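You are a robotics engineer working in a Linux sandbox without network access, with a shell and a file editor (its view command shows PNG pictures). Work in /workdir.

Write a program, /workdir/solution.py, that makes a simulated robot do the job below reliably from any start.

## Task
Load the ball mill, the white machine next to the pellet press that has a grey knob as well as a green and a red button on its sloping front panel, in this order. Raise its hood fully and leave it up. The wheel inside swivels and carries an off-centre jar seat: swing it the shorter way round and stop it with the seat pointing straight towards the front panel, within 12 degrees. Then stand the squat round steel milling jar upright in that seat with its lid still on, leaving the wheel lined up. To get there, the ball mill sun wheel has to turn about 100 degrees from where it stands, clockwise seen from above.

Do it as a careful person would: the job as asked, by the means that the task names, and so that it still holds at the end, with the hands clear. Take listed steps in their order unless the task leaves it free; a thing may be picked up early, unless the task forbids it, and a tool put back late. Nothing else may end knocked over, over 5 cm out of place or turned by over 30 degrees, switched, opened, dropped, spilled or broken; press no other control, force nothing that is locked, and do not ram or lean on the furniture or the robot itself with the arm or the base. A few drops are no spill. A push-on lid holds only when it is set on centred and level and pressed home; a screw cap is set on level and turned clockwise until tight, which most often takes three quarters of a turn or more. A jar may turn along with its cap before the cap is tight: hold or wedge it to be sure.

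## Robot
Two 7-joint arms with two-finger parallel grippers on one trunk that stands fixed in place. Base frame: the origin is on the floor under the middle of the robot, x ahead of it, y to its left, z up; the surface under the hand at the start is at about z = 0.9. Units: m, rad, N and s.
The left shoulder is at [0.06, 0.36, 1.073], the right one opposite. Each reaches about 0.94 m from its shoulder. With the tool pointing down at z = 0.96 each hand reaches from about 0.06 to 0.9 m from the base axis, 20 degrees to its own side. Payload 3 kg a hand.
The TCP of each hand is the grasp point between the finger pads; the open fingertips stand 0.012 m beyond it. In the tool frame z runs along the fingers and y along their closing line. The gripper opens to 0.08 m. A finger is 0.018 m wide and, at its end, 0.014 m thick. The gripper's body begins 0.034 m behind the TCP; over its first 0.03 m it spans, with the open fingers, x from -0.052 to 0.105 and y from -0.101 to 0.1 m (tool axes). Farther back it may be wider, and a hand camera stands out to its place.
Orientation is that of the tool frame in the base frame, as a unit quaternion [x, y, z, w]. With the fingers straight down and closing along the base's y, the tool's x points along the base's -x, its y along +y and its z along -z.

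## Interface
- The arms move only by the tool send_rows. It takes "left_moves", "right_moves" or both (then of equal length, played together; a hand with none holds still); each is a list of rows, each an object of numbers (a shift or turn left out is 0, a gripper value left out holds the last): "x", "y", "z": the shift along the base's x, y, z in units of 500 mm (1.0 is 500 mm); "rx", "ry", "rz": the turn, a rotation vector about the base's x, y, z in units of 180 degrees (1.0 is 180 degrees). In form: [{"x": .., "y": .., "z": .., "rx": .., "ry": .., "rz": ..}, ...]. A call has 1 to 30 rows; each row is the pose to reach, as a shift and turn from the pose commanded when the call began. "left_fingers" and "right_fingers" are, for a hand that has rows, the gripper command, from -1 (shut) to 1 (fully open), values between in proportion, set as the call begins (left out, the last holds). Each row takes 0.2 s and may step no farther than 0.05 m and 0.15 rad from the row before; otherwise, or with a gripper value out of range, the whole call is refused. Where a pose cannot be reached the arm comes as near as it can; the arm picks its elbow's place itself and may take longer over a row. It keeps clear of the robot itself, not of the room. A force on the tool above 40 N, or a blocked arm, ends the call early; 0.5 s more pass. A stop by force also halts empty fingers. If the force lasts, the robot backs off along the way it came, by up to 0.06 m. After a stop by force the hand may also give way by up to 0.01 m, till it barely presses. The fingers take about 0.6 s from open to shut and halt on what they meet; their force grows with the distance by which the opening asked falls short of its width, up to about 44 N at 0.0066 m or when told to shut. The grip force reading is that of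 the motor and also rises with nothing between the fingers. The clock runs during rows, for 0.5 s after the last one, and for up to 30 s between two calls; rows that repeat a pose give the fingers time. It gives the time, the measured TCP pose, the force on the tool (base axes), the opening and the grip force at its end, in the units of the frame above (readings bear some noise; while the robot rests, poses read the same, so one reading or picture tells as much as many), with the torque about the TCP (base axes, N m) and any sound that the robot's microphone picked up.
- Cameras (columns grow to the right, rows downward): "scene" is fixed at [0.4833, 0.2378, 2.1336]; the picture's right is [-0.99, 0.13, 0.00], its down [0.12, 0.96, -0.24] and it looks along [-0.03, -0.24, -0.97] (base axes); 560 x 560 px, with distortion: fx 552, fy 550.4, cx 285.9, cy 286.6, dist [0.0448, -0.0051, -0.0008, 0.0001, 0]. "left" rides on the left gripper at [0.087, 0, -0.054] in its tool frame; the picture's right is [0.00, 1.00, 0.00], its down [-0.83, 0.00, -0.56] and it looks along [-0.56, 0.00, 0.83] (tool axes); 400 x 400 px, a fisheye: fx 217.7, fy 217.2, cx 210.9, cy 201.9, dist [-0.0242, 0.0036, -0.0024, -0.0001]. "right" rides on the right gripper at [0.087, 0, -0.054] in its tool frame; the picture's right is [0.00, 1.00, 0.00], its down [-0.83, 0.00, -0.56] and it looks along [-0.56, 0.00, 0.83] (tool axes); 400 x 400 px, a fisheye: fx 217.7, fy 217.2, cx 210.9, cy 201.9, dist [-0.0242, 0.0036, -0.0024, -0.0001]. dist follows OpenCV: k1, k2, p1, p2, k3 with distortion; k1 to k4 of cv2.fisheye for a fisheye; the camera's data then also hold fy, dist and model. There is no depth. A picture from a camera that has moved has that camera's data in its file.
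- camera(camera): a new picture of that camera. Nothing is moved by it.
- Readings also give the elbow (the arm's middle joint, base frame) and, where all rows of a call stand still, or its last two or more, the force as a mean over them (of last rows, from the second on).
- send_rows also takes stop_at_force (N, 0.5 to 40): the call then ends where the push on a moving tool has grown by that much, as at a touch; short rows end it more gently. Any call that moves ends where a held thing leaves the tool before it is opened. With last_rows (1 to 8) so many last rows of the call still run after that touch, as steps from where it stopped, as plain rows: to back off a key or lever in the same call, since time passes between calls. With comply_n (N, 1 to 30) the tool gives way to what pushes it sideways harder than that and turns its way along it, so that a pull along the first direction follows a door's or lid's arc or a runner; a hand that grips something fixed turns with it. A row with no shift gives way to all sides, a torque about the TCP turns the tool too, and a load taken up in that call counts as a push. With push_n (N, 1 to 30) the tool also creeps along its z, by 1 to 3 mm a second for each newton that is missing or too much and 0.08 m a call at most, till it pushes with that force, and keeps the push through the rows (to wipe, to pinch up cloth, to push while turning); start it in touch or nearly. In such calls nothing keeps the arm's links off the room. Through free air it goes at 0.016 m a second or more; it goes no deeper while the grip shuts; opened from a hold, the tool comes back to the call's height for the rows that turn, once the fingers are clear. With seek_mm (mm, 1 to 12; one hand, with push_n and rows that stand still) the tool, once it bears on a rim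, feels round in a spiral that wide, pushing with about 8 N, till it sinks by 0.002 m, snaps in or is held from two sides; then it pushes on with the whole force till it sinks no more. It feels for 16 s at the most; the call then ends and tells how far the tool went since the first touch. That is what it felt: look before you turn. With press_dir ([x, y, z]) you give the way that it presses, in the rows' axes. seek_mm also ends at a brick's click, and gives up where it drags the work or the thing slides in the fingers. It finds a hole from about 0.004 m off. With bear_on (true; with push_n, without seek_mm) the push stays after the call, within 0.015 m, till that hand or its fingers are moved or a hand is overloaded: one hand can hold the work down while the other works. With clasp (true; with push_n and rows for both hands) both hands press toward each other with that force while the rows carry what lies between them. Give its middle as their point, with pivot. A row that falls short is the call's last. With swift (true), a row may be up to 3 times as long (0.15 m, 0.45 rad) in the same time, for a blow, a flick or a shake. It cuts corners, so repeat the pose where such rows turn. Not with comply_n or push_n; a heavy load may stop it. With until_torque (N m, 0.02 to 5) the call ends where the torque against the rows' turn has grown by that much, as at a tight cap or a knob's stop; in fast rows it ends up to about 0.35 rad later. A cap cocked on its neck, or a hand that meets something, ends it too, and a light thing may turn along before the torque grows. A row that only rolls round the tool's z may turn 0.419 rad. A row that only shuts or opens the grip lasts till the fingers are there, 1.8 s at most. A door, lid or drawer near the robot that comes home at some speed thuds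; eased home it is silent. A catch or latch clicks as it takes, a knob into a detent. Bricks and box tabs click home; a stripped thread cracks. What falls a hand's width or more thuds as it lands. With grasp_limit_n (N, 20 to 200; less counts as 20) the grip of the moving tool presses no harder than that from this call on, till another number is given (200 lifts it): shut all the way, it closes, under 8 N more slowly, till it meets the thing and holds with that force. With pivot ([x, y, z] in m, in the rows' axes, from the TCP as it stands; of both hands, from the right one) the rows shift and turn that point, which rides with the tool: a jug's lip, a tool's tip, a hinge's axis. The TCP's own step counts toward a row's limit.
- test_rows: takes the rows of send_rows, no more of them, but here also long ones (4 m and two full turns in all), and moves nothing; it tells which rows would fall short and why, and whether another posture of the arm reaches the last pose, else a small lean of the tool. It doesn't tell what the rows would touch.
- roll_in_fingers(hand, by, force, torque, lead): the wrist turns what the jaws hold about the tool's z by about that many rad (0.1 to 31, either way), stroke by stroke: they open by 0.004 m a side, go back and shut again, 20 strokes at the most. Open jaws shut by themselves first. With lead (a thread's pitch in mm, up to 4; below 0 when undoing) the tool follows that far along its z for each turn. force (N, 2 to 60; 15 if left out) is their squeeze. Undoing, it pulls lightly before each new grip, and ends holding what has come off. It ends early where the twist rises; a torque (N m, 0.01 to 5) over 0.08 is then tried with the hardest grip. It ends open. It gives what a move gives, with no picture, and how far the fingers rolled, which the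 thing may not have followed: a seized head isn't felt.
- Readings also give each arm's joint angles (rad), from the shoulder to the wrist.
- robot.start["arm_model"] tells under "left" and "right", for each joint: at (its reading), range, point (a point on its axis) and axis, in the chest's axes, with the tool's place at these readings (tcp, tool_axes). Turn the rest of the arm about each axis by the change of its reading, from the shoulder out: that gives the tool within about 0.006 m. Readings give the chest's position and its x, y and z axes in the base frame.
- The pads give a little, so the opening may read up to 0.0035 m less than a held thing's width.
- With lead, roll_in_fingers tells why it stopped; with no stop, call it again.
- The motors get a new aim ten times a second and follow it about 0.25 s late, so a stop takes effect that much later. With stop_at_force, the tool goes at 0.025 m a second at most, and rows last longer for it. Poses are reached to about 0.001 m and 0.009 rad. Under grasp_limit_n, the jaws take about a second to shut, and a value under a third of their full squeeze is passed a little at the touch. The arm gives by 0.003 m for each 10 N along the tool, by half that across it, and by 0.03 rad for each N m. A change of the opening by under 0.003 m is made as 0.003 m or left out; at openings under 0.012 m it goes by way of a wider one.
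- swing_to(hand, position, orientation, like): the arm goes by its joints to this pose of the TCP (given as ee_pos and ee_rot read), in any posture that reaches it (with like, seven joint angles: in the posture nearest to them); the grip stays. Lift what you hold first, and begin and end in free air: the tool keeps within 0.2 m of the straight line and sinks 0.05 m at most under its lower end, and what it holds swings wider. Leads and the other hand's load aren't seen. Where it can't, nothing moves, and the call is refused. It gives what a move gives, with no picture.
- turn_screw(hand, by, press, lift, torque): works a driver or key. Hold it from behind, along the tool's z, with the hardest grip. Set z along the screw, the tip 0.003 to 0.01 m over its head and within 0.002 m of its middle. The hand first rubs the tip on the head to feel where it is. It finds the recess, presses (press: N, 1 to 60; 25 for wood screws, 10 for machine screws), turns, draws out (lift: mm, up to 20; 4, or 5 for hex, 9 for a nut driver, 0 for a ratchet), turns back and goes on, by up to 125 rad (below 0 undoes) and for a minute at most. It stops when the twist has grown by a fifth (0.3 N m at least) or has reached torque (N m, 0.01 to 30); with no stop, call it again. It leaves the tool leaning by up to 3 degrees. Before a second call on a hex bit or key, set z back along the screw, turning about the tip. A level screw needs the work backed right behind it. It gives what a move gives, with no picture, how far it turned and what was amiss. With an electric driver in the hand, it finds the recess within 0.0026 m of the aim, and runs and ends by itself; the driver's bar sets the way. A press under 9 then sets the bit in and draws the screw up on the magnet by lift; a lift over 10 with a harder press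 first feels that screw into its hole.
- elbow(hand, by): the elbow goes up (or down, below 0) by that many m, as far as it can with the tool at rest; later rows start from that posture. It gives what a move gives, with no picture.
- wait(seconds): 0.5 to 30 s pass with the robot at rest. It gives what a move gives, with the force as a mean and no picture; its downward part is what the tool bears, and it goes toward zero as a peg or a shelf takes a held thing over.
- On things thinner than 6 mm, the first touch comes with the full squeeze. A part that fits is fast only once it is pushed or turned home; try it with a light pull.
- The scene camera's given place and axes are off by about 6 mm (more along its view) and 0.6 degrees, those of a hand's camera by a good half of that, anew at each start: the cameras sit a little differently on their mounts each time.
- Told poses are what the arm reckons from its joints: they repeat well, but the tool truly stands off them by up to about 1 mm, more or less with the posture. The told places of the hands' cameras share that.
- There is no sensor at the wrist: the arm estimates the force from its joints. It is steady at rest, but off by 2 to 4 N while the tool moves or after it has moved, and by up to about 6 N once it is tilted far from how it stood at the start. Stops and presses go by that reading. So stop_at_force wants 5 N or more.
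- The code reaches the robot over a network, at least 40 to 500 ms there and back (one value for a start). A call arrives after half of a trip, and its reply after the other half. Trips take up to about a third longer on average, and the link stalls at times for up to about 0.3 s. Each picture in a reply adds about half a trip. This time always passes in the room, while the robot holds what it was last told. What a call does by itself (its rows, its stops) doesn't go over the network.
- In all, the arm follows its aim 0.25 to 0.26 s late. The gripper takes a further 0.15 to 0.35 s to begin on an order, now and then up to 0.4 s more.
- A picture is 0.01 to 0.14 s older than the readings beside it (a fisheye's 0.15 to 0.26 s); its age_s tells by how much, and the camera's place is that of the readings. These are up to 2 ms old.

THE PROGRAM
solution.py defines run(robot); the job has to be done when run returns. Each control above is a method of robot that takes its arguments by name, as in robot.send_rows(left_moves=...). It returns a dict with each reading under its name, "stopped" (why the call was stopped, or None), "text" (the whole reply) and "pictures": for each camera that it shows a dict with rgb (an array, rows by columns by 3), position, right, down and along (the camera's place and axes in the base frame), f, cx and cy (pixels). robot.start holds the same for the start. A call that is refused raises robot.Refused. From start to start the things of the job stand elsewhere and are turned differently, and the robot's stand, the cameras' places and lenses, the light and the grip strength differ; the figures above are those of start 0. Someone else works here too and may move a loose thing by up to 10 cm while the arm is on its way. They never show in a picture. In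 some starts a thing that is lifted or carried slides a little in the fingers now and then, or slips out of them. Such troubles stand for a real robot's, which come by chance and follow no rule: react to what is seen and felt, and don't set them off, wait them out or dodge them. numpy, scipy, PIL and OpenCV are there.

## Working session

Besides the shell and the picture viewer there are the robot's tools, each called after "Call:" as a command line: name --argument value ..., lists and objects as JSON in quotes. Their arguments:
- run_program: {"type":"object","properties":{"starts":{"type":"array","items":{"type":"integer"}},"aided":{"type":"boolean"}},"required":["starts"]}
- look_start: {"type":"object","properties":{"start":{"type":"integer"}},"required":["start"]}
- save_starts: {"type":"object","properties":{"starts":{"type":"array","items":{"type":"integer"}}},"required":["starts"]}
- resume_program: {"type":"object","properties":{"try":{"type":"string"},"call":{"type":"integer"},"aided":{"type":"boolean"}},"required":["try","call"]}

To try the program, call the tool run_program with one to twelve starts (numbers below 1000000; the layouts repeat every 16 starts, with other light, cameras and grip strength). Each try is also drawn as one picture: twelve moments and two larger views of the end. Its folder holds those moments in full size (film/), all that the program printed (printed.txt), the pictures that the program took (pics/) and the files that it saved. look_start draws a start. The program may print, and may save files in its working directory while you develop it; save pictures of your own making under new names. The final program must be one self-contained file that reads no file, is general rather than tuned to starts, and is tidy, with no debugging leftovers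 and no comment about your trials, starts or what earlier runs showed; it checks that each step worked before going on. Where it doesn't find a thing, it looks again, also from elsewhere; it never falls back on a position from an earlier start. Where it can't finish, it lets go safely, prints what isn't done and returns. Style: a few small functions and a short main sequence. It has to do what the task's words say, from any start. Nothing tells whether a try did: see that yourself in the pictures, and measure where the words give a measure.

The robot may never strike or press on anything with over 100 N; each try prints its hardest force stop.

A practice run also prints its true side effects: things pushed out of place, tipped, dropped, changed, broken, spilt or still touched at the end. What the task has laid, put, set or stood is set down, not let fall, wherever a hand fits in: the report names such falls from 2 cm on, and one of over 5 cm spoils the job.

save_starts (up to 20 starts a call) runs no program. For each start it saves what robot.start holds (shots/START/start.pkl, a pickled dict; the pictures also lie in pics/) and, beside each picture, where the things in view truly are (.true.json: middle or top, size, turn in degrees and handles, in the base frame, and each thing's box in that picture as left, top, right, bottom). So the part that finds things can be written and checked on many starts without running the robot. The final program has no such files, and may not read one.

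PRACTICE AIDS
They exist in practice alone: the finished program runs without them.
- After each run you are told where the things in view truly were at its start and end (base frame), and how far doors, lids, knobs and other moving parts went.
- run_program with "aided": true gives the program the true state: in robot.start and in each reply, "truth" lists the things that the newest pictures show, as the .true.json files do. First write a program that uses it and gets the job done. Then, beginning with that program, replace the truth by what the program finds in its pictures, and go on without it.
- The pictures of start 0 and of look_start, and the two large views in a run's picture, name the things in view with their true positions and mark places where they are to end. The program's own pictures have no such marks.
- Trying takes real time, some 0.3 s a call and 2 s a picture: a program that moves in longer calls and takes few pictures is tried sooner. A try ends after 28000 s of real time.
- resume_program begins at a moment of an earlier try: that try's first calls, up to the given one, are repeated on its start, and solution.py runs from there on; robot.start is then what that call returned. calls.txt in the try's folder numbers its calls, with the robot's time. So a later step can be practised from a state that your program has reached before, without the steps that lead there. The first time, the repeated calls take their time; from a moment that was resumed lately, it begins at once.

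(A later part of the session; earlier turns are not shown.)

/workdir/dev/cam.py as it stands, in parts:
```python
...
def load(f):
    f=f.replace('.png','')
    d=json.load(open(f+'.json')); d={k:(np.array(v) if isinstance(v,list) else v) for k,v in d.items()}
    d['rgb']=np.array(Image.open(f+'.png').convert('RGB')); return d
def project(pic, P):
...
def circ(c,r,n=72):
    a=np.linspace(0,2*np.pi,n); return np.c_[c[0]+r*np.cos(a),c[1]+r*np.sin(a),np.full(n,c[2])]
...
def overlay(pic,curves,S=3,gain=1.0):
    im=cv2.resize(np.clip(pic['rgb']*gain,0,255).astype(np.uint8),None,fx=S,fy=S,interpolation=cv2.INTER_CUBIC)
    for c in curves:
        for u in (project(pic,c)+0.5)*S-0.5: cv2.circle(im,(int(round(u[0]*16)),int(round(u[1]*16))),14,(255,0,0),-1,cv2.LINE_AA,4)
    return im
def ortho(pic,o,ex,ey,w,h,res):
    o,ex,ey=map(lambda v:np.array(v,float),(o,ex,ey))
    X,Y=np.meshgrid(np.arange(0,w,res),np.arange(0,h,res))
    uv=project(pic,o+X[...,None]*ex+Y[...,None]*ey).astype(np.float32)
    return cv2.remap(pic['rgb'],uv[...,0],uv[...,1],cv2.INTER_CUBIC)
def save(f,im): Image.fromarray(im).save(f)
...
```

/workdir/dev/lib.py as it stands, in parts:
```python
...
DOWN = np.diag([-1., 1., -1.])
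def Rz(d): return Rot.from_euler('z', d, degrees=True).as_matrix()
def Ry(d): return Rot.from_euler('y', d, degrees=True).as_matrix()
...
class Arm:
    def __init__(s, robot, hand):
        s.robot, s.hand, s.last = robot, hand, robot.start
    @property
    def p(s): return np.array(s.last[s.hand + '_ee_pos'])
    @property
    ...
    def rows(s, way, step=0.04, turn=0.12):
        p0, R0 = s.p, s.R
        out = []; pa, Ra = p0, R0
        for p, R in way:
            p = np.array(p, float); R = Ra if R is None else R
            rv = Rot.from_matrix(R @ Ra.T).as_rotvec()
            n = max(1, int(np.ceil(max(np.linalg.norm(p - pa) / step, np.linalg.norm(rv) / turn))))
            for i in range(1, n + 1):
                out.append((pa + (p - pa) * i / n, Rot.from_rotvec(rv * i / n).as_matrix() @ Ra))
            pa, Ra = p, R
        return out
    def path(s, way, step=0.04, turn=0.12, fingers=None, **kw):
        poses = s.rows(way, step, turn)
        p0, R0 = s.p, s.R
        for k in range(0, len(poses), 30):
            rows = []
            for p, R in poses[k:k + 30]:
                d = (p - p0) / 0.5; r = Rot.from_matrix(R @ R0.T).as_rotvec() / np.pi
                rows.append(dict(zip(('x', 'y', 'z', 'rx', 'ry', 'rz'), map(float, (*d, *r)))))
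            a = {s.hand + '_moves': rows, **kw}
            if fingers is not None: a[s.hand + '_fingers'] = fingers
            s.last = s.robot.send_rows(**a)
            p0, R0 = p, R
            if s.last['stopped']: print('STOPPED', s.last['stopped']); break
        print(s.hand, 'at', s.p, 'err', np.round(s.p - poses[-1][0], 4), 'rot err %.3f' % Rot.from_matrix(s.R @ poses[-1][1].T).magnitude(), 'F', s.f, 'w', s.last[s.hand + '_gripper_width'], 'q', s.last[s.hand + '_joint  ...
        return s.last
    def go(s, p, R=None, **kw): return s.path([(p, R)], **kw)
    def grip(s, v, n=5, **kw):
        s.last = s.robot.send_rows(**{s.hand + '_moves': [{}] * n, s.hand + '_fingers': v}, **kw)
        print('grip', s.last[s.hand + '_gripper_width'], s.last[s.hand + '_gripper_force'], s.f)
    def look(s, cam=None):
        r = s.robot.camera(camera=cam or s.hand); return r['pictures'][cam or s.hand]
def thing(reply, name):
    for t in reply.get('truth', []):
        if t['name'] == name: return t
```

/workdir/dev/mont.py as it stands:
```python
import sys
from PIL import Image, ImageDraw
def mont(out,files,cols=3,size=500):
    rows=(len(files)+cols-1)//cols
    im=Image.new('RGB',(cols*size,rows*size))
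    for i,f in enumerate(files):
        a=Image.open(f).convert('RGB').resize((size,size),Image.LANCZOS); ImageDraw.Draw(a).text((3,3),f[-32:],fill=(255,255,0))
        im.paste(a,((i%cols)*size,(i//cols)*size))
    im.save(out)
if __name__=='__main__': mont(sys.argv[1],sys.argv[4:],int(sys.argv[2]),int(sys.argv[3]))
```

```bash
cd /workdir; python3 - <<'E'
s=open('dev/lib.py').read()
s=s.replace("""        s.robot, s.hand, s.last = robot, hand, robot.start
""","""        s.robot, s.hand, s.last = robot, hand, robot.start
        s.aim = (s.p, s.R)
""").replace("        p0, R0 = s.p, s.R\n","        p0, R0 = s.aim\n").replace("""            if s.last['stopped']: print('STOPPED', s.last['stopped']); break
""","""            s.aim = (p, R)
            if s.last['stopped']: print('STOPPED', s.last['stopped']); s.aim = (s.p, s.R); break
""").replace("""        print(s.hand, 'at'""","""        if 'sound' in s.last['text'] or 'heard' in s.last['text']: print(s.last['text'][:300])
        print(s.hand, 'at'""")
open('dev/lib.py','w').write(s)
E
cat > dev/e3.py <<'E'
def run(robot):
    L, Rr = Arm(robot,'left'), Arm(robot,'right')
    H=np.array(thing(robot.start,'ball mill hood')['pivot']); W=H-[0.208,0,1.105]
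    J=np.array(thing(robot.start,'milling jar')['centre'])
    def bar(th): return H+Ry(th)@np.array([-0.43,0,0.045])
    def tool(a,yaw=0,roll=-90): return Rz(yaw)@Ry(a-90)@Rz(roll)@DOWN
    def ang():
        r=robot.camera(camera='scene'); print('   hood',thing(r,'ball mill hood')['now'])
    b=bar(0); R=tool(35)
    L.go([0.45,0.25,1.40])
    L.go(b+[-0.06,0,0.17],R,fingers=0.0)
    L.go(b-0.05*R[:,2],R)
    L.go(b,R,step=0.015)
    L.grip(-1,grasp_limit_n=20)
    top=68
    L.path([(bar(t),tool(35-20*t/top)) for t in np.linspace(0,top,29)[1:]])
    L.grip(-0.2); ang()
    R=tool(15)
    L.go(bar(top)-0.05*R[:,2],R,step=0.02)
    def edge(th,a,r=0.21):
        R=tool(a,0,0); return H+Ry(th)@np.array([-r,0.183,0])-0.012*R[:,2],R
    p,R=edge(50,12)
    L.path([(bar(top)+[-0.14,0,0],tool(20)),(p+[-0.1,0,0.08],tool(20,0,0)),(p,R)],fingers=-1)
    L.look()
    for t0,t1 in ((50,66),(66,80),(80,90),(90,96)):
        L.path([edge(t,12+8*(t-50)/50) for t in np.linspace(t0,t1,8)[1:]])
        r=robot.camera(camera='left'); print('   hood',t1,thing(r,'ball mill hood')['now'])
    L.path([edge(t,20) for t in np.linspace(96,103,8)[1:]],stop_at_force=12)
    print(L.last['text'])
    ang()
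    L.go(L.p+[-0.15,0,0.02],tool(30,0,0))
    L.look()
    L.go(W+[-0.0,0,1.30],DOWN,fingers=1); L.look()
    L.go(W+[-0.0,0,1.20],DOWN); L.look()
    L.go(W+[-0.05,-0.05,1.18],Ry(-20)@DOWN); L.look()
    Rr.go([0.42,-0.33,1.25])
    Rr.go(J+[-0.0,-0.02,0.2],DOWN)
    Rr.go(J+[-0.09,-0.03,0.07],Ry(-20)@DOWN); r=robot.camera(camera='right'); print([t for t in r['truth'] if 'milling' in t['name'] or 'rack' in t['name']])
    Rr.go(J+[-0.09,-0.03,0.2],DOWN)
    ang()
E
cat dev/lib.py dev/e3.py > solution.py
```

```text
(no output)
```

Call:
run_program --starts '[6]' --aided true

```text
start 6: the program ran to its end; ended at 65 s after 35 calls; force stops 1, the hardest at 45 N; side effects: none; picture: runs/005_start6/film.png
truly, at the start (base frame, m): ball mill hood middle [0.714, 0.08, 1.164], turned to -0.0 degrees (shut 0.0, open 100.0); ball mill sun wheel middle [0.71, 0.082, 1.086], turned to 100.0 degrees (shut 0.0, open 360.0); milling jar middle [0.499, -0.18, 0.926], turned -90.0 degrees; ball mill jar seat top [0.722, 0.011, 1.09], turned 10.0 degrees; pellet press pump lever middle [0.661, 0.489, 1.185], turned to -0.0 degrees (shut 0.0, open 38.0); sealed slurry tube cap middle [0.569, -0.345, 1.012], turned -90.0 degrees; sealed slurry tube cap middle [0.569, -0.395, 1.012], turned -90.0 degrees; sealed slurry tube cap middle [0.569, -0.445, 1.012], turned -90.0 degrees; ball mill power switch middle [0.46, 0.23, 1.026], turned to -0.0 degrees (shut 0.0, open 36.0); pellet press guard door middle [0.594, 0.653, 1.143], turned to 0.0 degrees (shut 0.0, open 110.0); sealed slurry tube middle [0.569, -0.345, 0.955], turned -90.0 degrees; sealed slurry tube middle [0.569, -0.395, 0.955], turned -90.0 degrees; sealed slurry tube middle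 [0.569, -0.445, 0.955], turned -90.0 degrees; roller mixer motor switch middle [0.699, -0.265, 0.967], turned to -0.0 degrees (shut 0.0, open 36.0); ball mill speed knob middle [0.463, 0.14, 1.02], turned to 0.0 degrees (shut 0.0, open 180.0); tube rack middle [0.569, -0.42, 0.925], turned -90.0 degrees
truly, at the end (base frame, m): ball mill hood middle [1.012, 0.08, 1.296], turned to 100.0 degrees (shut 0.0, open 100.0); ball mill sun wheel middle [0.71, 0.082, 1.086], turned to 100.0 degrees (shut 0.0, open 360.0); milling jar middle [0.499, -0.18, 0.926], turned -90.0 degrees; ball mill jar seat top [0.722, 0.011, 1.09], turned 10.0 degrees; milling jar cap middle [0.499, -0.18, 0.962], turned -90.0 degrees; ball mill stop button middle [0.455, -0.04, 0.998], slid to -0.0 (shut 0.0, open 0.003); sealed slurry tube cap middle [0.569, -0.345, 1.012], turned -90.0 degrees; sealed slurry tube cap middle [0.569, -0.395, 1.012], turned -90.0 degrees; sealed slurry tube middle [0.569, -0.345, 0.955], turned -90.0 degrees; ball mill start button middle [0.455, 0.03, 0.998], slid to -0.0 (shut 0.0, open 0.003); ball mill speed knob middle [0.463, 0.14, 1.02], turned to 0.0 degrees (shut 0.0, open 180.0); sealed slurry tube middle [0.569, -0.395, 0.955], turned -90.0 degrees; sealed slurry tube cap middle [0.569, -0.445, 1.012], turned -90.0 degrees; ball mill power switch middle [0.46, 0.23, 1.026], turned to -0.0 degrees (shut 0.0, open 36.0); sealed slurry tube middle [0.569, -0.445, 0.955], turned -90.0 degrees; tube rack middle [0.569, -0.42, 0.925], turned -90.0 degrees
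truly, parts that move: ball mill hood turns from 0 (shut) to 100 (open) degrees: -0 at the start, -0 to 100 on the way, 100 at the end; ball mill sun wheel turns from 0 (shut) to 360 (open) degrees: 100 at the start, 100 to 100 on the way, 100 at the end; pellet press pump lever turns from 0 (shut) to 38 (open) degrees: -0 at the start, -0 to -0 on the way, -0 at the end; ball mill power switch turns from 0 (shut) to 36 (open) degrees: -0 at the start, -0 to -0 on the way, -0 at the end; pellet press guard door turns from 0 (shut) to 110 (open) degrees: 0 at the start, 0 to 0 on the way, 0 at the end; roller mixer motor switch turns from 0 (shut) to 36 (open) degrees: -0 at the start, -0 to -0 on the way, -0 at the end; ball mill speed knob turns from 0 (shut) to 180 (open) degrees: 0 at the start, 0 to 0 on the way, 0 at the end; ball mill start button slides from 0 (shut) to 3 (open) mm: -0 at the start, -0 to -0 on the way, -0 at the end
8]
right_torque: [-0.02, 0.11, 0.07]
right_gripper_width: 0.0799
right_gripper_force: 0.2
right_joint angles: [0.0, -0.101, 0.0, 1.58, 0.0, 1.663, 0.0]
right_elbow: [0.1101, -0.3599, 1.3961]
left joints allow a turn about the tool's z of: [4.189, -1.396]
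chest position: [-0.0001, 0.0, 1.0728]
chest axes: [[1.0, 0.0, 0.0], [0.0, 1.0, 0.0], [0.0, 0.0, 1.0]]
stops so far: 1, the hardest at 45 N
stopped in row 5 (left hand): the force on the tool passed its limit at 45 N (the readings are from after the stop); the commanded pose is now the measured one
   hood 100.0
left at [0.7896 0.2641 1.3359] err [ 0.0012  0.0005 -0.0013] rot err 0.004 F [ 2.4  0.1 -0.9] w 0.0 q [-1.021, 0.424, 1.372, 1.604, -1.094, 0.548, 0.799] elbow [0.2052, 0.4408, 1.3539]
left at [0.7258 0.1166 1.3072] err [0.0158 0.0366 0.0072] rot err 0.210 F [1.6 2.7 0.7] w 0.0799 q [0.033, 0.773, 1.056, 0.538, -0.855, 1.843, 0.515] elbow [0.3069, 0.2797, 1.2711]
left at [0.7251 0.116  1.2078] err [0.0151 0.036  0.0078] rot err 0.212 F [ 0.7 -0.6  0.1] w 0.0799 q [-0.403, 0.679, 1.232, 1.218, -0.768, 1.48, 0.691] elbow [0.293, 0.3748, 1.302]
left at [0.6757 0.0666 1.1869] err [0.0157 0.0366 0.0069] rot err 0.210 F [1.  1.  0.3] w 0.0799 q [-0.698, 0.436, 1.396, 1.747, -0.916, 0.981, 0.986] elbow [0.2251, 0.3918, 1.3529]
right at [ 0.4198 -0.3303  1.2492] err [-0.0002 -0.0003 -0.0008] rot err 0.002 F [ 0.8  0.2 -0.3] w 0.0799 q [0.026, -0.609, 0.038, 2.194, 0.021, 1.553, 0.058] elbow [-0.0529, -0.3599, 1.3788]
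right at [ 0.4993 -0.1999  1.1256] err [ 0.0003  0.0001 -0.0004] rot err 0.003 F [-3.  -0.2 -1.1] w 0.0799 q [0.094, -0.284, 0.234, 2.229, 0.068, 1.194, 0.293] elbow [0.0469, -0.3421, 1.3992]
right at [ 0.409  -0.2111  0.9954] err [-0.     -0.0011 -0.0006] rot err 0.005 F [ 0.2  0.5 -1.2] w 0.0799 q [0.141, -0.571, 0.353, 2.927, 0.07, 0.44, 0.417] elbow [-0.0478, -0.347, 1.381]
[{'name': 'milling jar', 'centre': [0.499, -0.18, 0.926], 'size': [0.064, 0.064, 0.053], 'yaw': -90.0, 'tilt': 0, 'foot_top_z': [0.9, 0.953]}, {'name': 'milling jar cap', 'centre': [0.499, -0.18, 0.962], 'size': [0.07, 0.07, 0.017], 'yaw': -90.0, 'tilt': 0, 'foot_top_z': [0.953, 0.97]}, {'name': 'tube rack', 'centre': [0.569, -0.42, 0.925], 'size': [0.2, 0.05, 0.05], 'yaw': -90.0, 'tilt': 0, 'foot_top_z': [0.9, 0.95]}]
right at [ 0.4088 -0.2103  1.1259] err [-0.0002 -0.0003 -0.0001] rot err 0.007 F [-0.9  0.4 -2.4] w 0.0799 q [0.173, -0.576, 0.199, 2.477, 0.113, 1.227, 0.3] elbow [-0.0449, -0.3621, 1.382]
   hood 100.0
```

```bash
cd /workdir; cut -c1-230 runs/005_start6/printed.txt | head -32; cat runs/005_start6/calls.txt | tr '\n' ';'; python3 dev/mont.py dev/a.png 3 500 $(ls runs/005_start6/pics/*.png | grep -v 000_ | sed -n '2p;4p;7,13p')
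```

```text
left at [0.4499 0.2498 1.3997] err [-0.0001 -0.0002 -0.0003] rot err 0.005 F [-0.7  2.3 -0.8] w 0.0799 q [0.077, -0.312, 0.145, 1.534, 0.045, 1.915, 0.234] elbow [0.0399, 0.35, 1.399]
left at [0.4277 0.0798 1.3202] err [-0.0003 -0.0002  0.0002] rot err 0.004 F [ 1.3  0.3 -0.1] w 0.04 q [0.41, -0.691, 0.297, 2.365, -0.581, 0.747, -0.564] elbow [-0.0782, 0.3939, 1.367]
left at [0.4467 0.0801 1.1788] err [-0.0003  0.0001  0.0001] rot err 0.004 F [1.2 1.1 1.6] w 0.04 q [0.225, -0.62, 0.426, 2.611, -0.81, 0.426, -0.253] elbow [-0.0671, 0.3539, 1.374]
left at [0.4882 0.0801 1.1502] err [0.0002 0.0001 0.0002] rot err 0.003 F [-0.5  0.1  0.7] w 0.04 q [0.058, -0.482, 0.508, 2.548, -0.972, 0.326, -0.127] elbow [-0.0249, 0.3248, 1.3859]
grip 0.01 20.2 [0.1 0.3 0.8]
left at [0.7975 0.0801 1.5206] err [-0.0011  0.0001  0.0001] rot err 0.010 F [-4.1  1.7 -0.8] w 0.01 q [0.239, 0.548, 0.361, 0.702, -0.89, 0.771, -0.904] elbow [0.2771, 0.2771, 1.3029]
grip 0.0318 0.1 [ 0.  -0.6  0.2]
   hood 68.1
left at [0.7505 0.0803 1.5321] err [ 0.0002  0.0003 -0.0014] rot err 0.003 F [ 0.5 -0.1  0.8] w 0.0318 q [0.18, 0.304, 0.356, 1.035, -0.892, 0.709, -0.784] elbow [0.2201, 0.3021, 1.351]
left at [0.7706 0.2613 1.2703] err [-0.0007 -0.0017  0.0019] rot err 0.010 F [ 0.7  0.6 -0.7] w 0.0 q [-0.942, 0.262, 1.112, 1.737, -2.119, 0.227, 1.93] elbow [0.189, 0.4109, 1.3691]
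left at [0.8204 0.2625 1.2996] err [-0.0006 -0.0005 -0.0003] rot err 0.002 F [-4.9  0.  -4.6] w 0.0 q [-0.78, 0.442, 1.033, 1.552, -1.738, 0.283, 1.422] elbow [0.2329, 0.431, 1.3412]
   hood 66 68.1
left at [0.8694 0.2628 1.3146] err [-0.0006 -0.0002 -0.0007] rot err 0.004 F [-2.7 -1.7 -4.1] w 0.0 q [-0.635, 0.63, 1.025, 1.323, -1.557, 0.391, 1.098] elbow [0.28, 0.434, 1.303]
   hood 80 81.8
left at [0.9065 0.2625 1.3187] err [-0.0001 -0.0005 -0.0001] rot err 0.005 F [ 0.7 -0.2 -0.6] w 0.0 q [-0.504, 0.78, 1.023, 1.103, -1.464, 0.475, 0.887] elbow [0.3149, 0.42, 1.2667]
   hood 90 91.5
left at [0.9287 0.2629 1.3173] err [ 0.0001 -0.0001 -0.0005] rot err 0.002 F [ 1.   0.7 -1.3] w 0.0 q [-0.405, 0.88, 1.019, 0.932, -1.422, 0.52, 0.756] elbow [0.3371, 0.4019, 1.2411]
   hood 96 97.7
STOPPED stopped in row 5 (left hand): the force on the tool passed its limit at 45 N (the readings are from after the stop); the commanded pose is now the measured one
left at [0.9384 0.2636 1.3172] err [-0.0156  0.0006  0.0035] rot err 0.003 F [-0.3  1.5  0.1] w 0.0 q [-0.349, 0.932, 1.026, 0.829, -1.389, 0.555, 0.67] elbow [0.3461, 0.3891, 1.2269]
t: 44.5
left_ee_pos: [0.9384, 0.2636, 1.3172]
left_ee_rot: [0.001, 0.819, 0.001, 0.574]
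left_ft_force: [-0.3, 1.5, 0.1]
left_torque: [-0.21, 0.04, -0.14]
left_gripper_width: 0.0
left_gripper_force: 0.0
left_joint angles: [-0.349, 0.932, 1.026, 0.829, -1.389, 0.555, 0.67]
left_elbow: [0.3461, 0.3891, 1.2269]
right_ee_pos: [0.5729, -0.36, 1.3062]
right_ee_rot: [0.0, 1.0, 0.0, 0.0]
right_ft_force: [-0.1, 0.8, -0.8]
1 1.8 s send_rows;2 5.8 s send_rows;3 7.6 s send_rows;4 9.3 s send_rows;5 12.9 s send_rows;6 19.5 s send_rows;7 21.9 s send_rows;8 22.4 s camera;9 24.2 s send_rows;10 29.6 s send_rows;11 30.1 s camera;12 32.7 s send_rows;13 33.2 s camera;14 35.8 s send_rows;15 36.3 s camera;16 38.9 s send_rows;17 39.4 s camera;18 42.0 s send_rows;19 42.5 s camera;20 44.5 s send_rows;21 45.0 s camera;22 47.0 s send_rows;23 47.5 s camera;24 50.5 s send_rows;25 51.0 s camera;26 53.0 s send_rows;27 53.5 s camera;28 55.4 s send_rows;29 55.9 s camera;30 58.1 s send_rows;31 60.1 s send_rows;32 61.9 s send_rows;33 62.4 s camera;34 64.4 s send_rows;35 64.9 s camera;
```

View /workdir/dev/a.png

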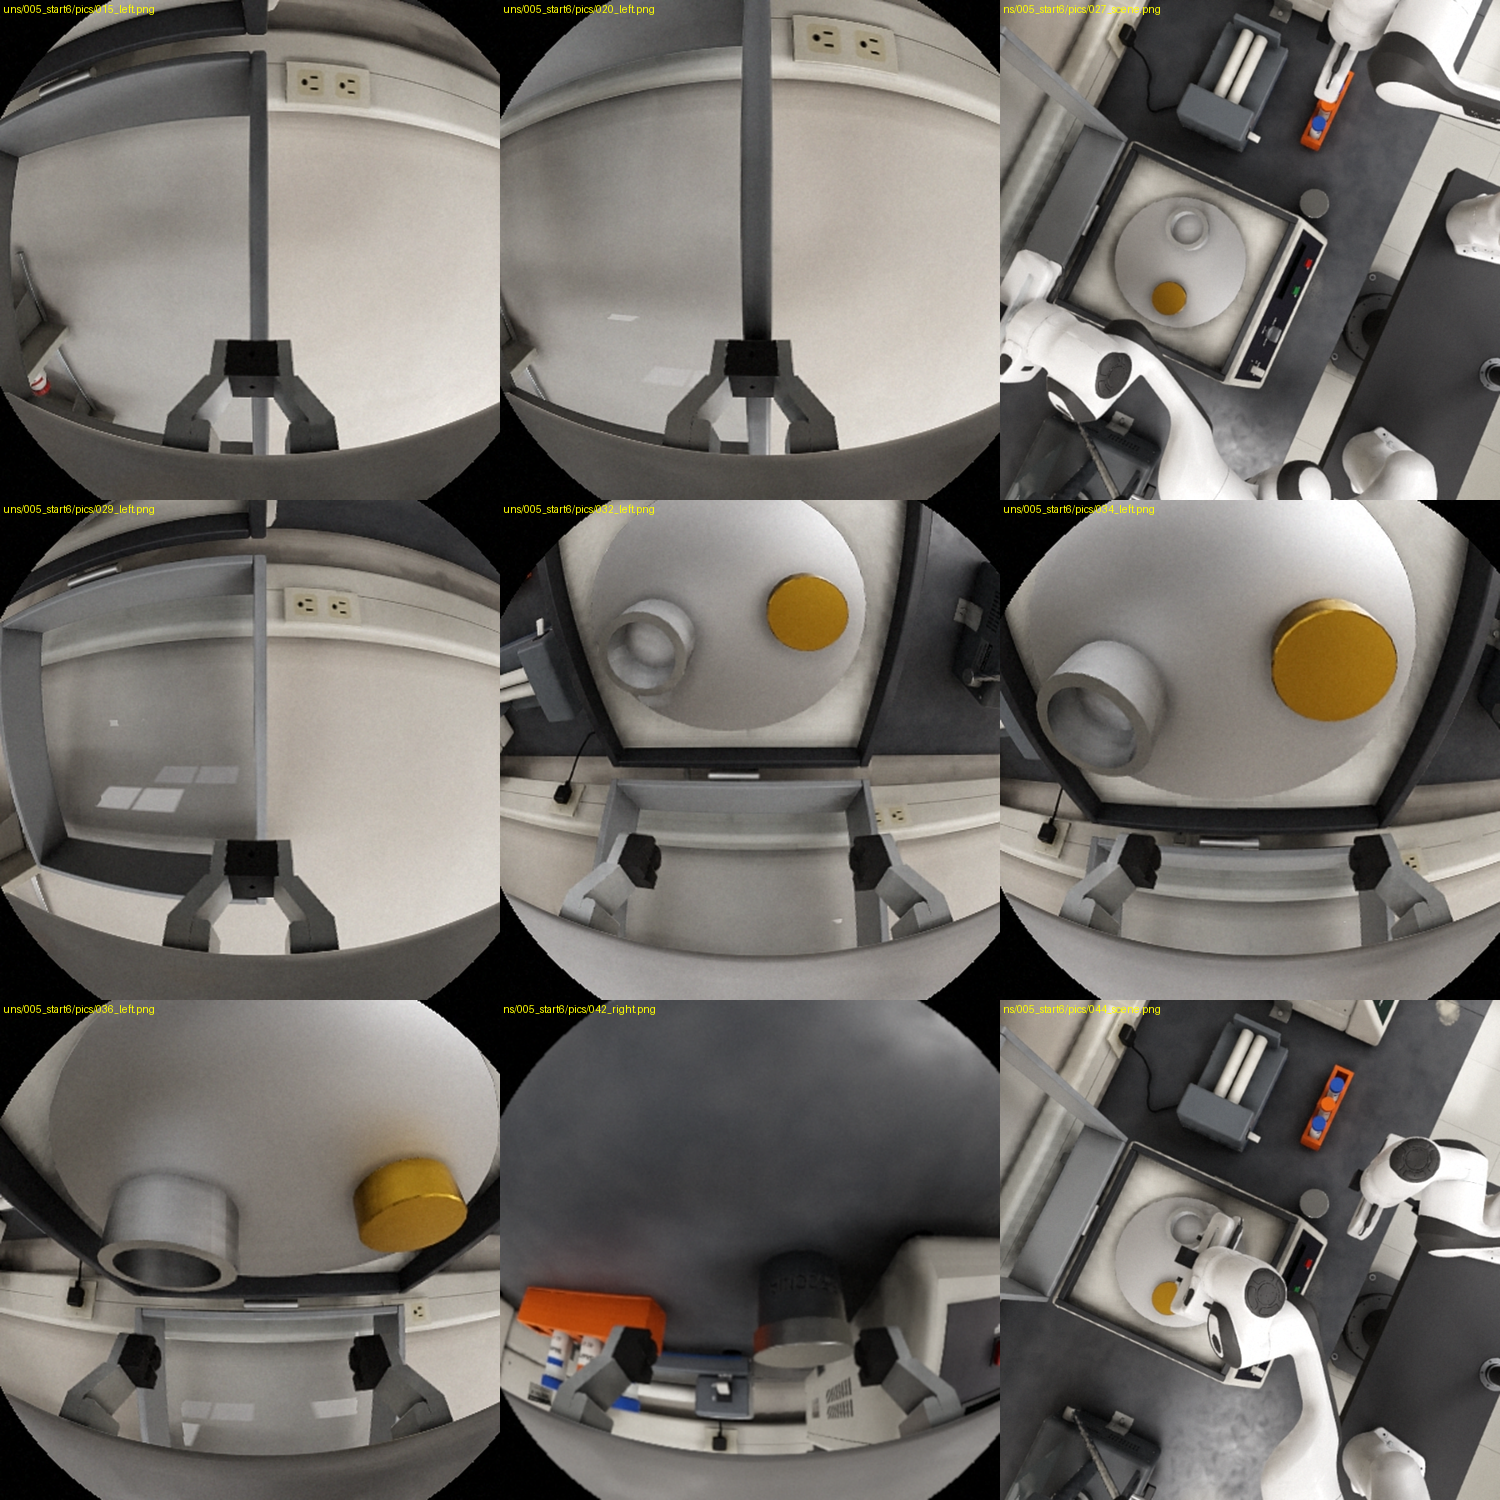

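```bash
cd /workdir/dev; cat > fitlib.py <<'E'
import numpy as np, cv2
from scipy.optimize import least_squares
from scipy.ndimage import map_coordinates
from scipy.spatial.transform import Rotation as Rot
from cam import *
def mounted(pic,m):
    A=np.array([pic['right'],pic['down'],pic['along']])
    B=Rot.from_rotvec(m[3:]).as_matrix()@A
    return dict(pic,position=pic['position']+m[:3]@A,right=B[0],down=B[1],along=B[2])
def edges(pic,curves,reach):
    img=cv2.GaussianBlur(pic['rgb'].astype(np.float32),(0,0),0.7)
    uv=np.vstack([project(pic,c) for c in curves]); t=np.vstack([np.gradient(project(pic,c),axis=0) for c in curves])
    t/=np.linalg.norm(t,axis=1,keepdims=True); n=t[:,::-1]*[1,-1]
    s=np.arange(-reach-1,reach+1.01,0.25)
    prof=0
    for k in(-1.5,0,1.5):
        g=(uv[:,None]+n[:,None]*s[:,None]+k*t[:,None]).astype(np.float32)
        prof=prof+cv2.remap(img,g[...,0],g[...,1],cv2.INTER_CUBIC)/3
    d=np.linalg.norm(prof[:,4:]-prof[:,:-4],axis=2); s=s[2:-2]
    i=d.argmax(1); ok=(i>0)&(i<len(s)-1)&(d.max(1)>4)
    h,w=img.shape[:2]
    ok&=(uv>reach+3).all(1)&(uv<w-reach-3).all(1)
    if pic['model']=='fisheye': ok&=(np.hypot(*(uv-[pic['cx'],pic['cy']]).T)<215)&(uv[:,1]<255)
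    return uv+n*s[i][:,None],n,ok
def fit(pics,model,x0,sig,reaches=(6,4,3,2,2),mount=True):
    x0=np.r_[x0,np.zeros(6)]; sig=np.r_[sig,[0.003]*3,[0.005]*3] if mount else np.r_[sig,[1e-7]*6]; x=x0.copy()
    for reach in reaches:
        E=[edges(mounted(p,x[-6:]),model(x[:-6],i),reach) for i,p in enumerate(pics)]
        def res(z):
            x=x0+z*sig
            return np.concatenate([(((project(mounted(p,x[-6:]),np.vstack(model(x[:-6],i)))-e)*n).sum(1))[ok] for i,(p,(e,n,ok)) in enumerate(zip(pics,E))]+[z*0.3])
        r=least_squares(res,(x-x0)/sig,loss='soft_l1',f_scale=0.5); x=x0+r.x*sig
    return x[:-6],x[-6:],r.fun[:-len(x)]
E
cat > g3.py <<'E'
from fitlib import *
np.set_printoptions(precision=4,suppress=True,linewidth=200)
R='/workdir/runs/005_start6/pics/'
P=[load(R+f) for f in('032_left','034_left','036_left')]
W=np.array([0.71,0.08,0]); u=np.array([np.cos(np.radians(-80)),np.sin(np.radians(-80)),0])
def model(x,i):
    Rw,zw,ri,ro,zs,rb,zb,db=x
    return [circ(W+[0,0,zw],Rw,120),circ(W+0.07*u+[0,0,zs],ri,50),circ(W+0.07*u+[0,0,zs],ro,50),circ(W-db*u+[0,0,zb],rb,50)]
x,m,r=fit(P,model,[0.14,1.086,0.034,0.044,1.125,0.035,1.11,0.075],[0.01]*8,(8,6,4,3,3,2,2))
print(x,m,len(r),np.median(abs(r)))
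save('a.png',np.hstack([overlay(mounted(p,m),model(x,0),2)[:640] for p in P[1:]]))
E
python3 g3.py
```

```text
[0.1387 1.0892 0.0436 0.0436 1.1292 0.0346 1.1143 0.0796] [ 0.0031 -0.0043  0.0013  0.      0.0004 -0.0078] 646 0.2556795802106715
```

View /workdir/dev/a.png

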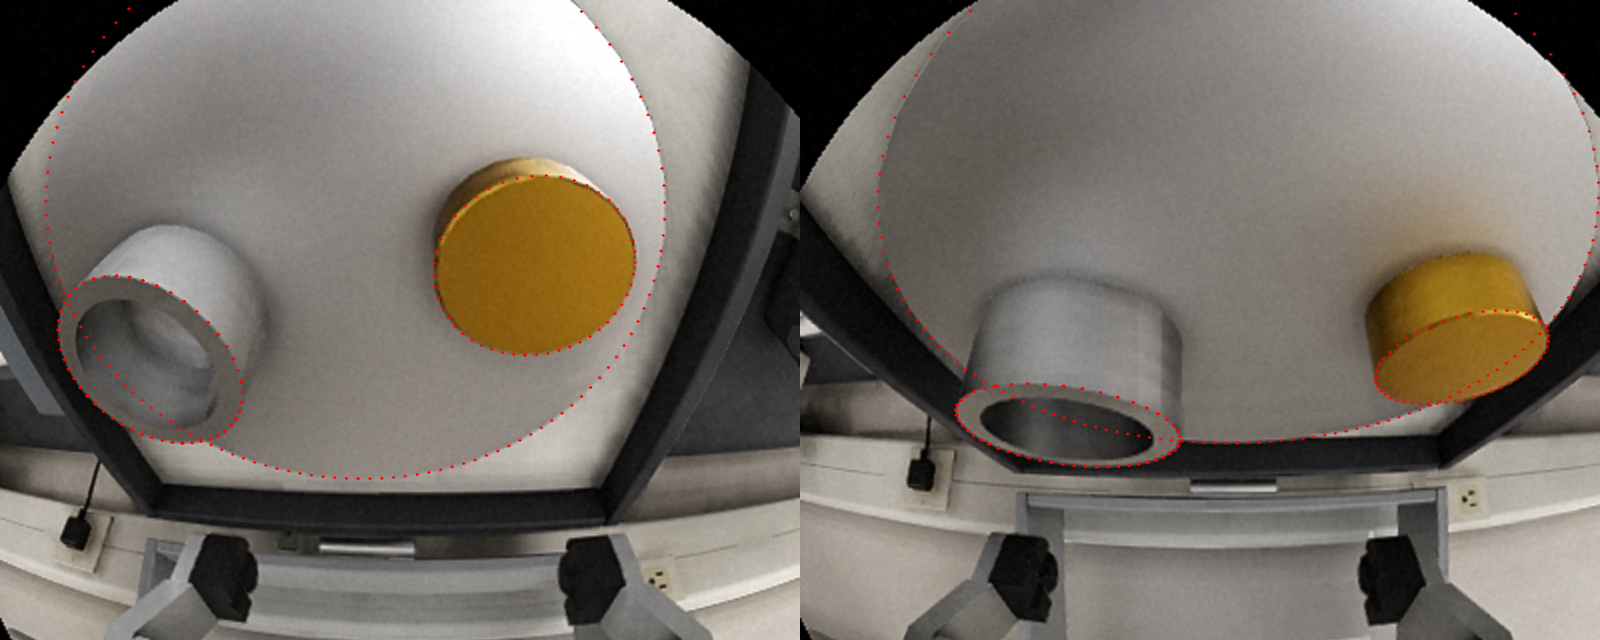

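```bash
cd /workdir; python3 - <<'E'
s=open('dev/lib.py').read()
s=s.replace("""        if 'sound' in""","""        if np.linalg.norm(s.p - s.aim[0]) > 0.012: print('SHORT', s.last['text'][-300:]); s.aim = (s.p, s.R)
        if 'sound' in""")
open('dev/lib.py','w').write(s)
E
cat > dev/e4.py <<'E'
def run(robot):
    L, Rr = Arm(robot,'left'), Arm(robot,'right')
    W=np.array([0.71,0.08,0]); J=np.array([0.499,-0.18,0.9])
    def tool(a,yaw=0,roll=0): return Rz(yaw)@Ry(a-90)@Rz(roll)@DOWN
    def seat(a,z): return W+[0.07*np.cos(np.radians(a)),0.07*np.sin(np.radians(a)),z]
    def wheel():
        r=robot.camera(camera='left'); print('   wheel',thing(r,'ball mill sun wheel')['now'])
    L.go(W+[-0.1,0,1.30],tool(70,-25),fingers=-0.3)
    L.last=robot.elbow(hand='left',by=0.2); print(L.last['left_joint angles'],L.last['left_elbow'])
    R=tool(75,-25)
    L.go(seat(-80,1.17),R); wheel()
    L.go(seat(-80,1.125),R,step=0.015); wheel()
    L.path([(seat(a,1.125),R) for a in np.linspace(-80,-130,11)[1:]]); wheel(); wheel()
    L.path([(seat(a,1.125),R) for a in np.linspace(-130,-180,11)[1:]]); wheel(); wheel()
    L.go(seat(-180,1.2),R); wheel()
    for yaw in (0,70,-110):
        L.go(seat(-180,1.21),tool(90,yaw),fingers=1); L.look()
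    L.go(seat(-180,1.3),tool(90,0))
    L.go([0.45,0.33,1.42],DOWN)
    Rr.go([0.45,-0.2,1.45],tool(60,20))
    Rr.go([0.58,-0.02,1.60],tool(0,30),fingers=0.6); Rr.look('scene')
    Rr.go([0.58,-0.02,1.60],tool(0,30,90)); Rr.look('scene')
    Rr.go([0.45,-0.25,1.35],tool(80,0),fingers=1)
E
cat dev/lib.py dev/e4.py > solution.py
```

```text
(no output)
```

Call:
resume_program --try "runs/005_start6" --call 22 --aided true

```text
start 6: the program ran to its end; ended at 104 s after 28 calls; force stops 1, the hardest at 45 N; side effects: none; picture: runs/006_start6/film.png
truly, at the start (base frame, m): ball mill hood middle [0.714, 0.08, 1.164], turned to -0.0 degrees (shut 0.0, open 100.0); ball mill sun wheel middle [0.71, 0.082, 1.086], turned to 100.0 degrees (shut 0.0, open 360.0); milling jar middle [0.499, -0.18, 0.926], turned -90.0 degrees; ball mill jar seat top [0.722, 0.011, 1.09], turned 10.0 degrees; pellet press pump lever middle [0.661, 0.489, 1.185], turned to -0.0 degrees (shut 0.0, open 38.0); sealed slurry tube cap middle [0.569, -0.345, 1.012], turned -90.0 degrees; sealed slurry tube cap middle [0.569, -0.395, 1.012], turned -90.0 degrees; sealed slurry tube cap middle [0.569, -0.445, 1.012], turned -90.0 degrees; ball mill power switch middle [0.46, 0.23, 1.026], turned to -0.0 degrees (shut 0.0, open 36.0); pellet press guard door middle [0.594, 0.653, 1.143], turned to 0.0 degrees (shut 0.0, open 110.0); sealed slurry tube middle [0.569, -0.345, 0.955], turned -90.0 degrees; sealed slurry tube middle [0.569, -0.395, 0.955], turned -90.0 degrees; sealed slurry tube middle [0.569, -0.445, 0.955], turned -90.0 degrees; roller mixer motor switch middle [0.699, -0.265, 0.967], turned to -0.0 degrees (shut 0.0, open 36.0); ball mill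 speed knob middle [0.463, 0.14, 1.02], turned to 0.0 degrees (shut 0.0, open 180.0); tube rack middle [0.569, -0.42, 0.925], turned -90.0 degrees
truly, at the end (base frame, m): ball mill hood middle [1.012, 0.08, 1.296], turned to 100.0 degrees (shut 0.0, open 100.0); ball mill sun wheel middle [0.712, 0.08, 1.086], turned to 5.9 degrees (shut 0.0, open 360.0); milling jar middle [0.499, -0.18, 0.926], turned -90.0 degrees; ball mill jar seat top [0.64, 0.073, 1.09], turned -84.0 degrees; pellet press pump lever middle [0.661, 0.489, 1.185], turned to -0.0 degrees (shut 0.0, open 38.0); sealed slurry tube cap middle [0.569, -0.345, 1.012], turned -90.0 degrees; sealed slurry tube cap middle [0.569, -0.395, 1.012], turned -90.0 degrees; milling jar cap middle [0.499, -0.18, 0.962], turned -90.0 degrees; ball mill power switch middle [0.46, 0.23, 1.026], turned to -0.0 degrees (shut 0.0, open 36.0); sealed slurry tube cap middle [0.569, -0.445, 1.012], turned -90.0 degrees; ball mill stop button middle [0.455, -0.04, 0.998], slid to -0.0 (shut 0.0, open 0.003); sealed slurry tube middle [0.569, -0.345, 0.955], turned -90.0 degrees; sealed slurry tube middle [0.569, -0.395, 0.955], turned -90.0 degrees; ball mill speed knob middle [0.463, 0.14, 1.02], turned to 0.0 degrees (shut 0.0, open 180.0)
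truly, parts that move: ball mill hood turns from 0 (shut) to 100 (open) degrees: -0 at the start, -0 to 100 on the way, 100 at the end; ball mill sun wheel turns from 0 (shut) to 360 (open) degrees: 100 at the start, 5.9 to 100 on the way, 5.9 at the end; pellet press pump lever turns from 0 (shut) to 38 (open) degrees: -0 at the start, -0 to -0 on the way, -0 at the end; ball mill power switch turns from 0 (shut) to 36 (open) degrees: -0 at the start, -0 to -0 on the way, -0 at the end; pellet press guard door turns from 0 (shut) to 110 (open) degrees: 0 at the start, 0 to 0 on the way, 0 at the end; roller mixer motor switch turns from 0 (shut) to 36 (open) degrees: -0 at the start, -0 to -0 on the way, -0 at the end; ball mill speed knob turns from 0 (shut) to 180 (open) degrees: 0 at the start, 0 to 0 on the way, 0 at the end; ball mill start button slides from 0 (shut) to 3 (open) mm: -0 at the start, -0 to -0 on the way, -0 at the end
 0.0103 1.1258] err [-0.0016 -0.0008  0.0008] rot err 0.008 F [0.9 2.  0.9] w 0.0281 q [-1.979, -0.684, 2.152, 1.319, 0.635, 1.175, -0.251] elbow [0.2162, 0.172, 1.2889]
   wheel 100.0
left at [0.6645 0.0252 1.1272] err [-0.0005 -0.0012  0.0022] rot err 0.008 F [3.1 0.5 4.1] w 0.0281 q [-1.717, -0.508, 2.016, 1.625, 0.541, 1.058, -0.241] elbow [0.1612, 0.188, 1.332]
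   wheel 58.0
   wheel 58.0
left at [0.6397 0.0782 1.1272] err [-0.0003 -0.0018  0.0022] rot err 0.006 F [ 4.6 -2.7 -0.1] w 0.0278 q [-1.552, -0.335, 1.88, 1.833, 0.412, 0.969, -0.248] elbow [0.1361, 0.231, 1.3631]
   wheel 5.9
   wheel 5.9
left at [0.6387 0.0786 1.2009] err [-0.0013 -0.0014  0.0009] rot err 0.008 F [ 1.6  0.3 -1.7] w 0.0281 q [-1.536, -0.288, 1.841, 1.679, 0.337, 1.138, -0.192] elbow [0.1361, 0.247, 1.3698]
   wheel 5.9
left at [0.6394 0.0791 1.21  ] err [-0.0006 -0.0009  0.    ] rot err 0.009 F [2.7 2.1 0.1] w 0.0795 q [-1.843, -0.543, 1.936, 1.311, 0.513, 1.616, 0.171] elbow [0.1849, 0.1991, 1.3281]
left at [0.6392 0.0793 1.2108] err [-0.0008 -0.0007  0.0008] rot err 0.007 F [2.2 2.2 1. ] w 0.0795 q [-1.775, -0.677, 1.735, 1.302, 0.67, 1.672, 1.312] elbow [0.182, 0.172, 1.3112]
left at [0.6393 0.0786 1.2112] err [-0.0007 -0.0014  0.0012] rot err 0.011 F [ 1.   1.1 -0.4] w 0.0795 q [-2.011, -0.417, 2.239, 1.304, 0.319, 1.578, -1.653] elbow [0.193, 0.229, 1.341]
left at [0.639  0.0782 1.3008] err [-0.001  -0.0018  0.0008] rot err 0.007 F [ 0.5  2.6 -0.3] w 0.0795 q [-2.133, -0.628, 2.023, 0.829, 0.611, 1.937, 0.223] elbow [0.2369, 0.2181, 1.3069]
left at [0.4491 0.3291 1.4206] err [-0.0009 -0.0009  0.0006] rot err 0.008 F [1.1 2.1 2.6] w 0.0795 q [-1.674, 0.599, 2.374, 1.436, -0.464, 2.103, 0.543] elbow [0.1039, 0.4939, 1.3671]
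right at [ 0.4493 -0.1995  1.45  ] err [-0.0007  0.0005  0.    ] rot err 0.004 F [ 0.7 -0.5 -3.5] w 0.0799 q [0.152, -0.565, 0.147, 1.803, 0.101, 1.375, -0.044] elbow [-0.041, -0.3631, 1.384]
right at [ 0.5789 -0.0199  1.6004] err [-0.0011  0.0001  0.0004] rot err 0.005 F [-0.4 -1.8 -6.3] w 0.064 q [0.122, -0.155, 0.41, 1.627, 0.003, 0.084, 0.056] elbow [0.082, -0.3241, 1.3967]
right at [ 0.5794 -0.0202  1.6003] err [-0.0006 -0.0002  0.0003] rot err 0.002 F [-0.7 -0.4 -6.6] w 0.064 q [0.408, -0.14, 0.134, 1.62, -0.201, 0.089, -1.354] elbow [0.089, -0.3349, 1.397]
right at [ 0.4488 -0.2508  1.3509] err [-0.0012 -0.0008  0.0009] rot err 0.004 F [-1.1  1.2 -2.1] w 0.0799 q [-0.066, -0.527, 0.239, 1.894, 0.096, 1.585, 0.162] elbow [-0.028, -0.3349, 1.3861]
```

```bash
cd /workdir; cut -c1-260 runs/006_start6/printed.txt | head -6;  cat runs/006_start6/calls.txt | tr '\n' ';' | tail -c 700; ls runs/006_start6/pics/*.png; cd dev; cat > g4.py <<'E'
from cam import *
import glob
from lib import *
F=sorted(glob.glob('/workdir/runs/006_start6/pics/*scene.png'))[-2:]
def tool(a,yaw=0,roll=0): return Rz(yaw)@Ry(a-90)@Rz(roll)@DOWN
ims=[]
for f,roll,ax in zip(F,(0,90),(1,0)):
    pic=load(f); R=tool(0,30,roll); p=np.array([0.579,-0.02,1.6003])
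    im=ortho(pic,p-0.15*R[:,ax]-0.32*R[:,2],R[:,ax],R[:,2],0.3,0.35,0.0005).copy()
    for k in np.arange(-0.15,0.15,0.05): cv2.line(im,(int((k+0.15)/0.0005),0),(int((k+0.15)/0.0005),700),(255,0,0),1)
    for k in np.arange(-0.3,0.03,0.05): cv2.line(im,(0,int((k+0.32)/0.0005)),(600,int((k+0.32)/0.0005)),(255,0,0),1)
    ims.append(im); print(R.T@(pic['position']-p))
save('a.png',np.hstack(ims))
E
python3 g4.py; cd ..;  python3 dev/mont.py dev/b.png 4 400 $(ls runs/006_start6/pics/*left.png | tail -4)
```

```text
left at [0.6087 0.0785 1.3012] err [-0.0013 -0.0015  0.0012] rot err 0.008 F [ 0.9  1.6 -0.3] w 0.0281 q [-0.946, 0.447, 1.752, 1.573, -0.555, 1.323, 0.36] elbow [0.198, 0.4131, 1.364]
[-1.194, 0.093, 1.731, 1.599, -0.122, 1.215, 0.108] [0.1419, 0.3449, 1.3889]
left at [0.7211 0.011  1.1708] err [-0.0011 -0.0001  0.0008] rot err 0.008 F [1.9 1.  0.3] w 0.0281 q [-2.014, -0.688, 2.129, 1.192, 0.635, 1.293, -0.227] elbow [0.224, 0.179, 1.2903]
   wheel 100.0
left at [0.7206 0.0103 1.1258] err [-0.0016 -0.0008  0.0008] rot err 0.008 F [0.9 2.  0.9] w 0.0281 q [-1.979, -0.684, 2.152, 1.319, 0.635, 1.175, -0.251] elbow [0.2162, 0.172, 1.2889]
   wheel 100.0
2 s camera;14 35.8 s send_rows;15 36.3 s camera;16 38.9 s send_rows;17 39.4 s camera;18 42.0 s send_rows;19 42.5 s camera;20 44.5 s send_rows;21 45.0 s camera;22 47.0 s send_rows;23 49.7 s send_rows;24 51.4 s elbow;25 53.5 s send_rows;26 54.0 s camera;27 55.8 s send_rows;28 56.3 s camera;29 59.6 s send_rows;30 60.1 s camera;31 60.8 s camera;32 64.0 s send_rows;33 64.4 s camera;34 65.2 s camera;35 66.8 s send_rows;36 67.3 s camera;37 69.7 s send_rows;38 70.1 s camera;39 73.5 s send_rows;40 74.1 s camera;41 80.7 s send_rows;42 81.2 s camera;43 85.6 s send_rows;44 88.5 s send_rows;45 90.9 s send_rows;46 93.9 s send_rows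;47 94.3 s camera;48 98.4 s send_rows;49 98.8 s camera;50 104.1 s send_rows;runs/006_start6/pics/034_left.png
runs/006_start6/pics/037_left.png
runs/006_start6/pics/039_left.png
runs/006_start6/pics/040_left.png
runs/006_start6/pics/043_left.png
runs/006_start6/pics/044_left.png
runs/006_start6/pics/046_left.png
runs/006_start6/pics/049_left.png
runs/006_start6/pics/051_left.png
runs/006_start6/pics/054_left.png
runs/006_start6/pics/061_scene.png
runs/006_start6/pics/063_scene.png
[-0.5284      0.0895344   0.01832187]
[-0.0895344  -0.5284      0.01832187]
```

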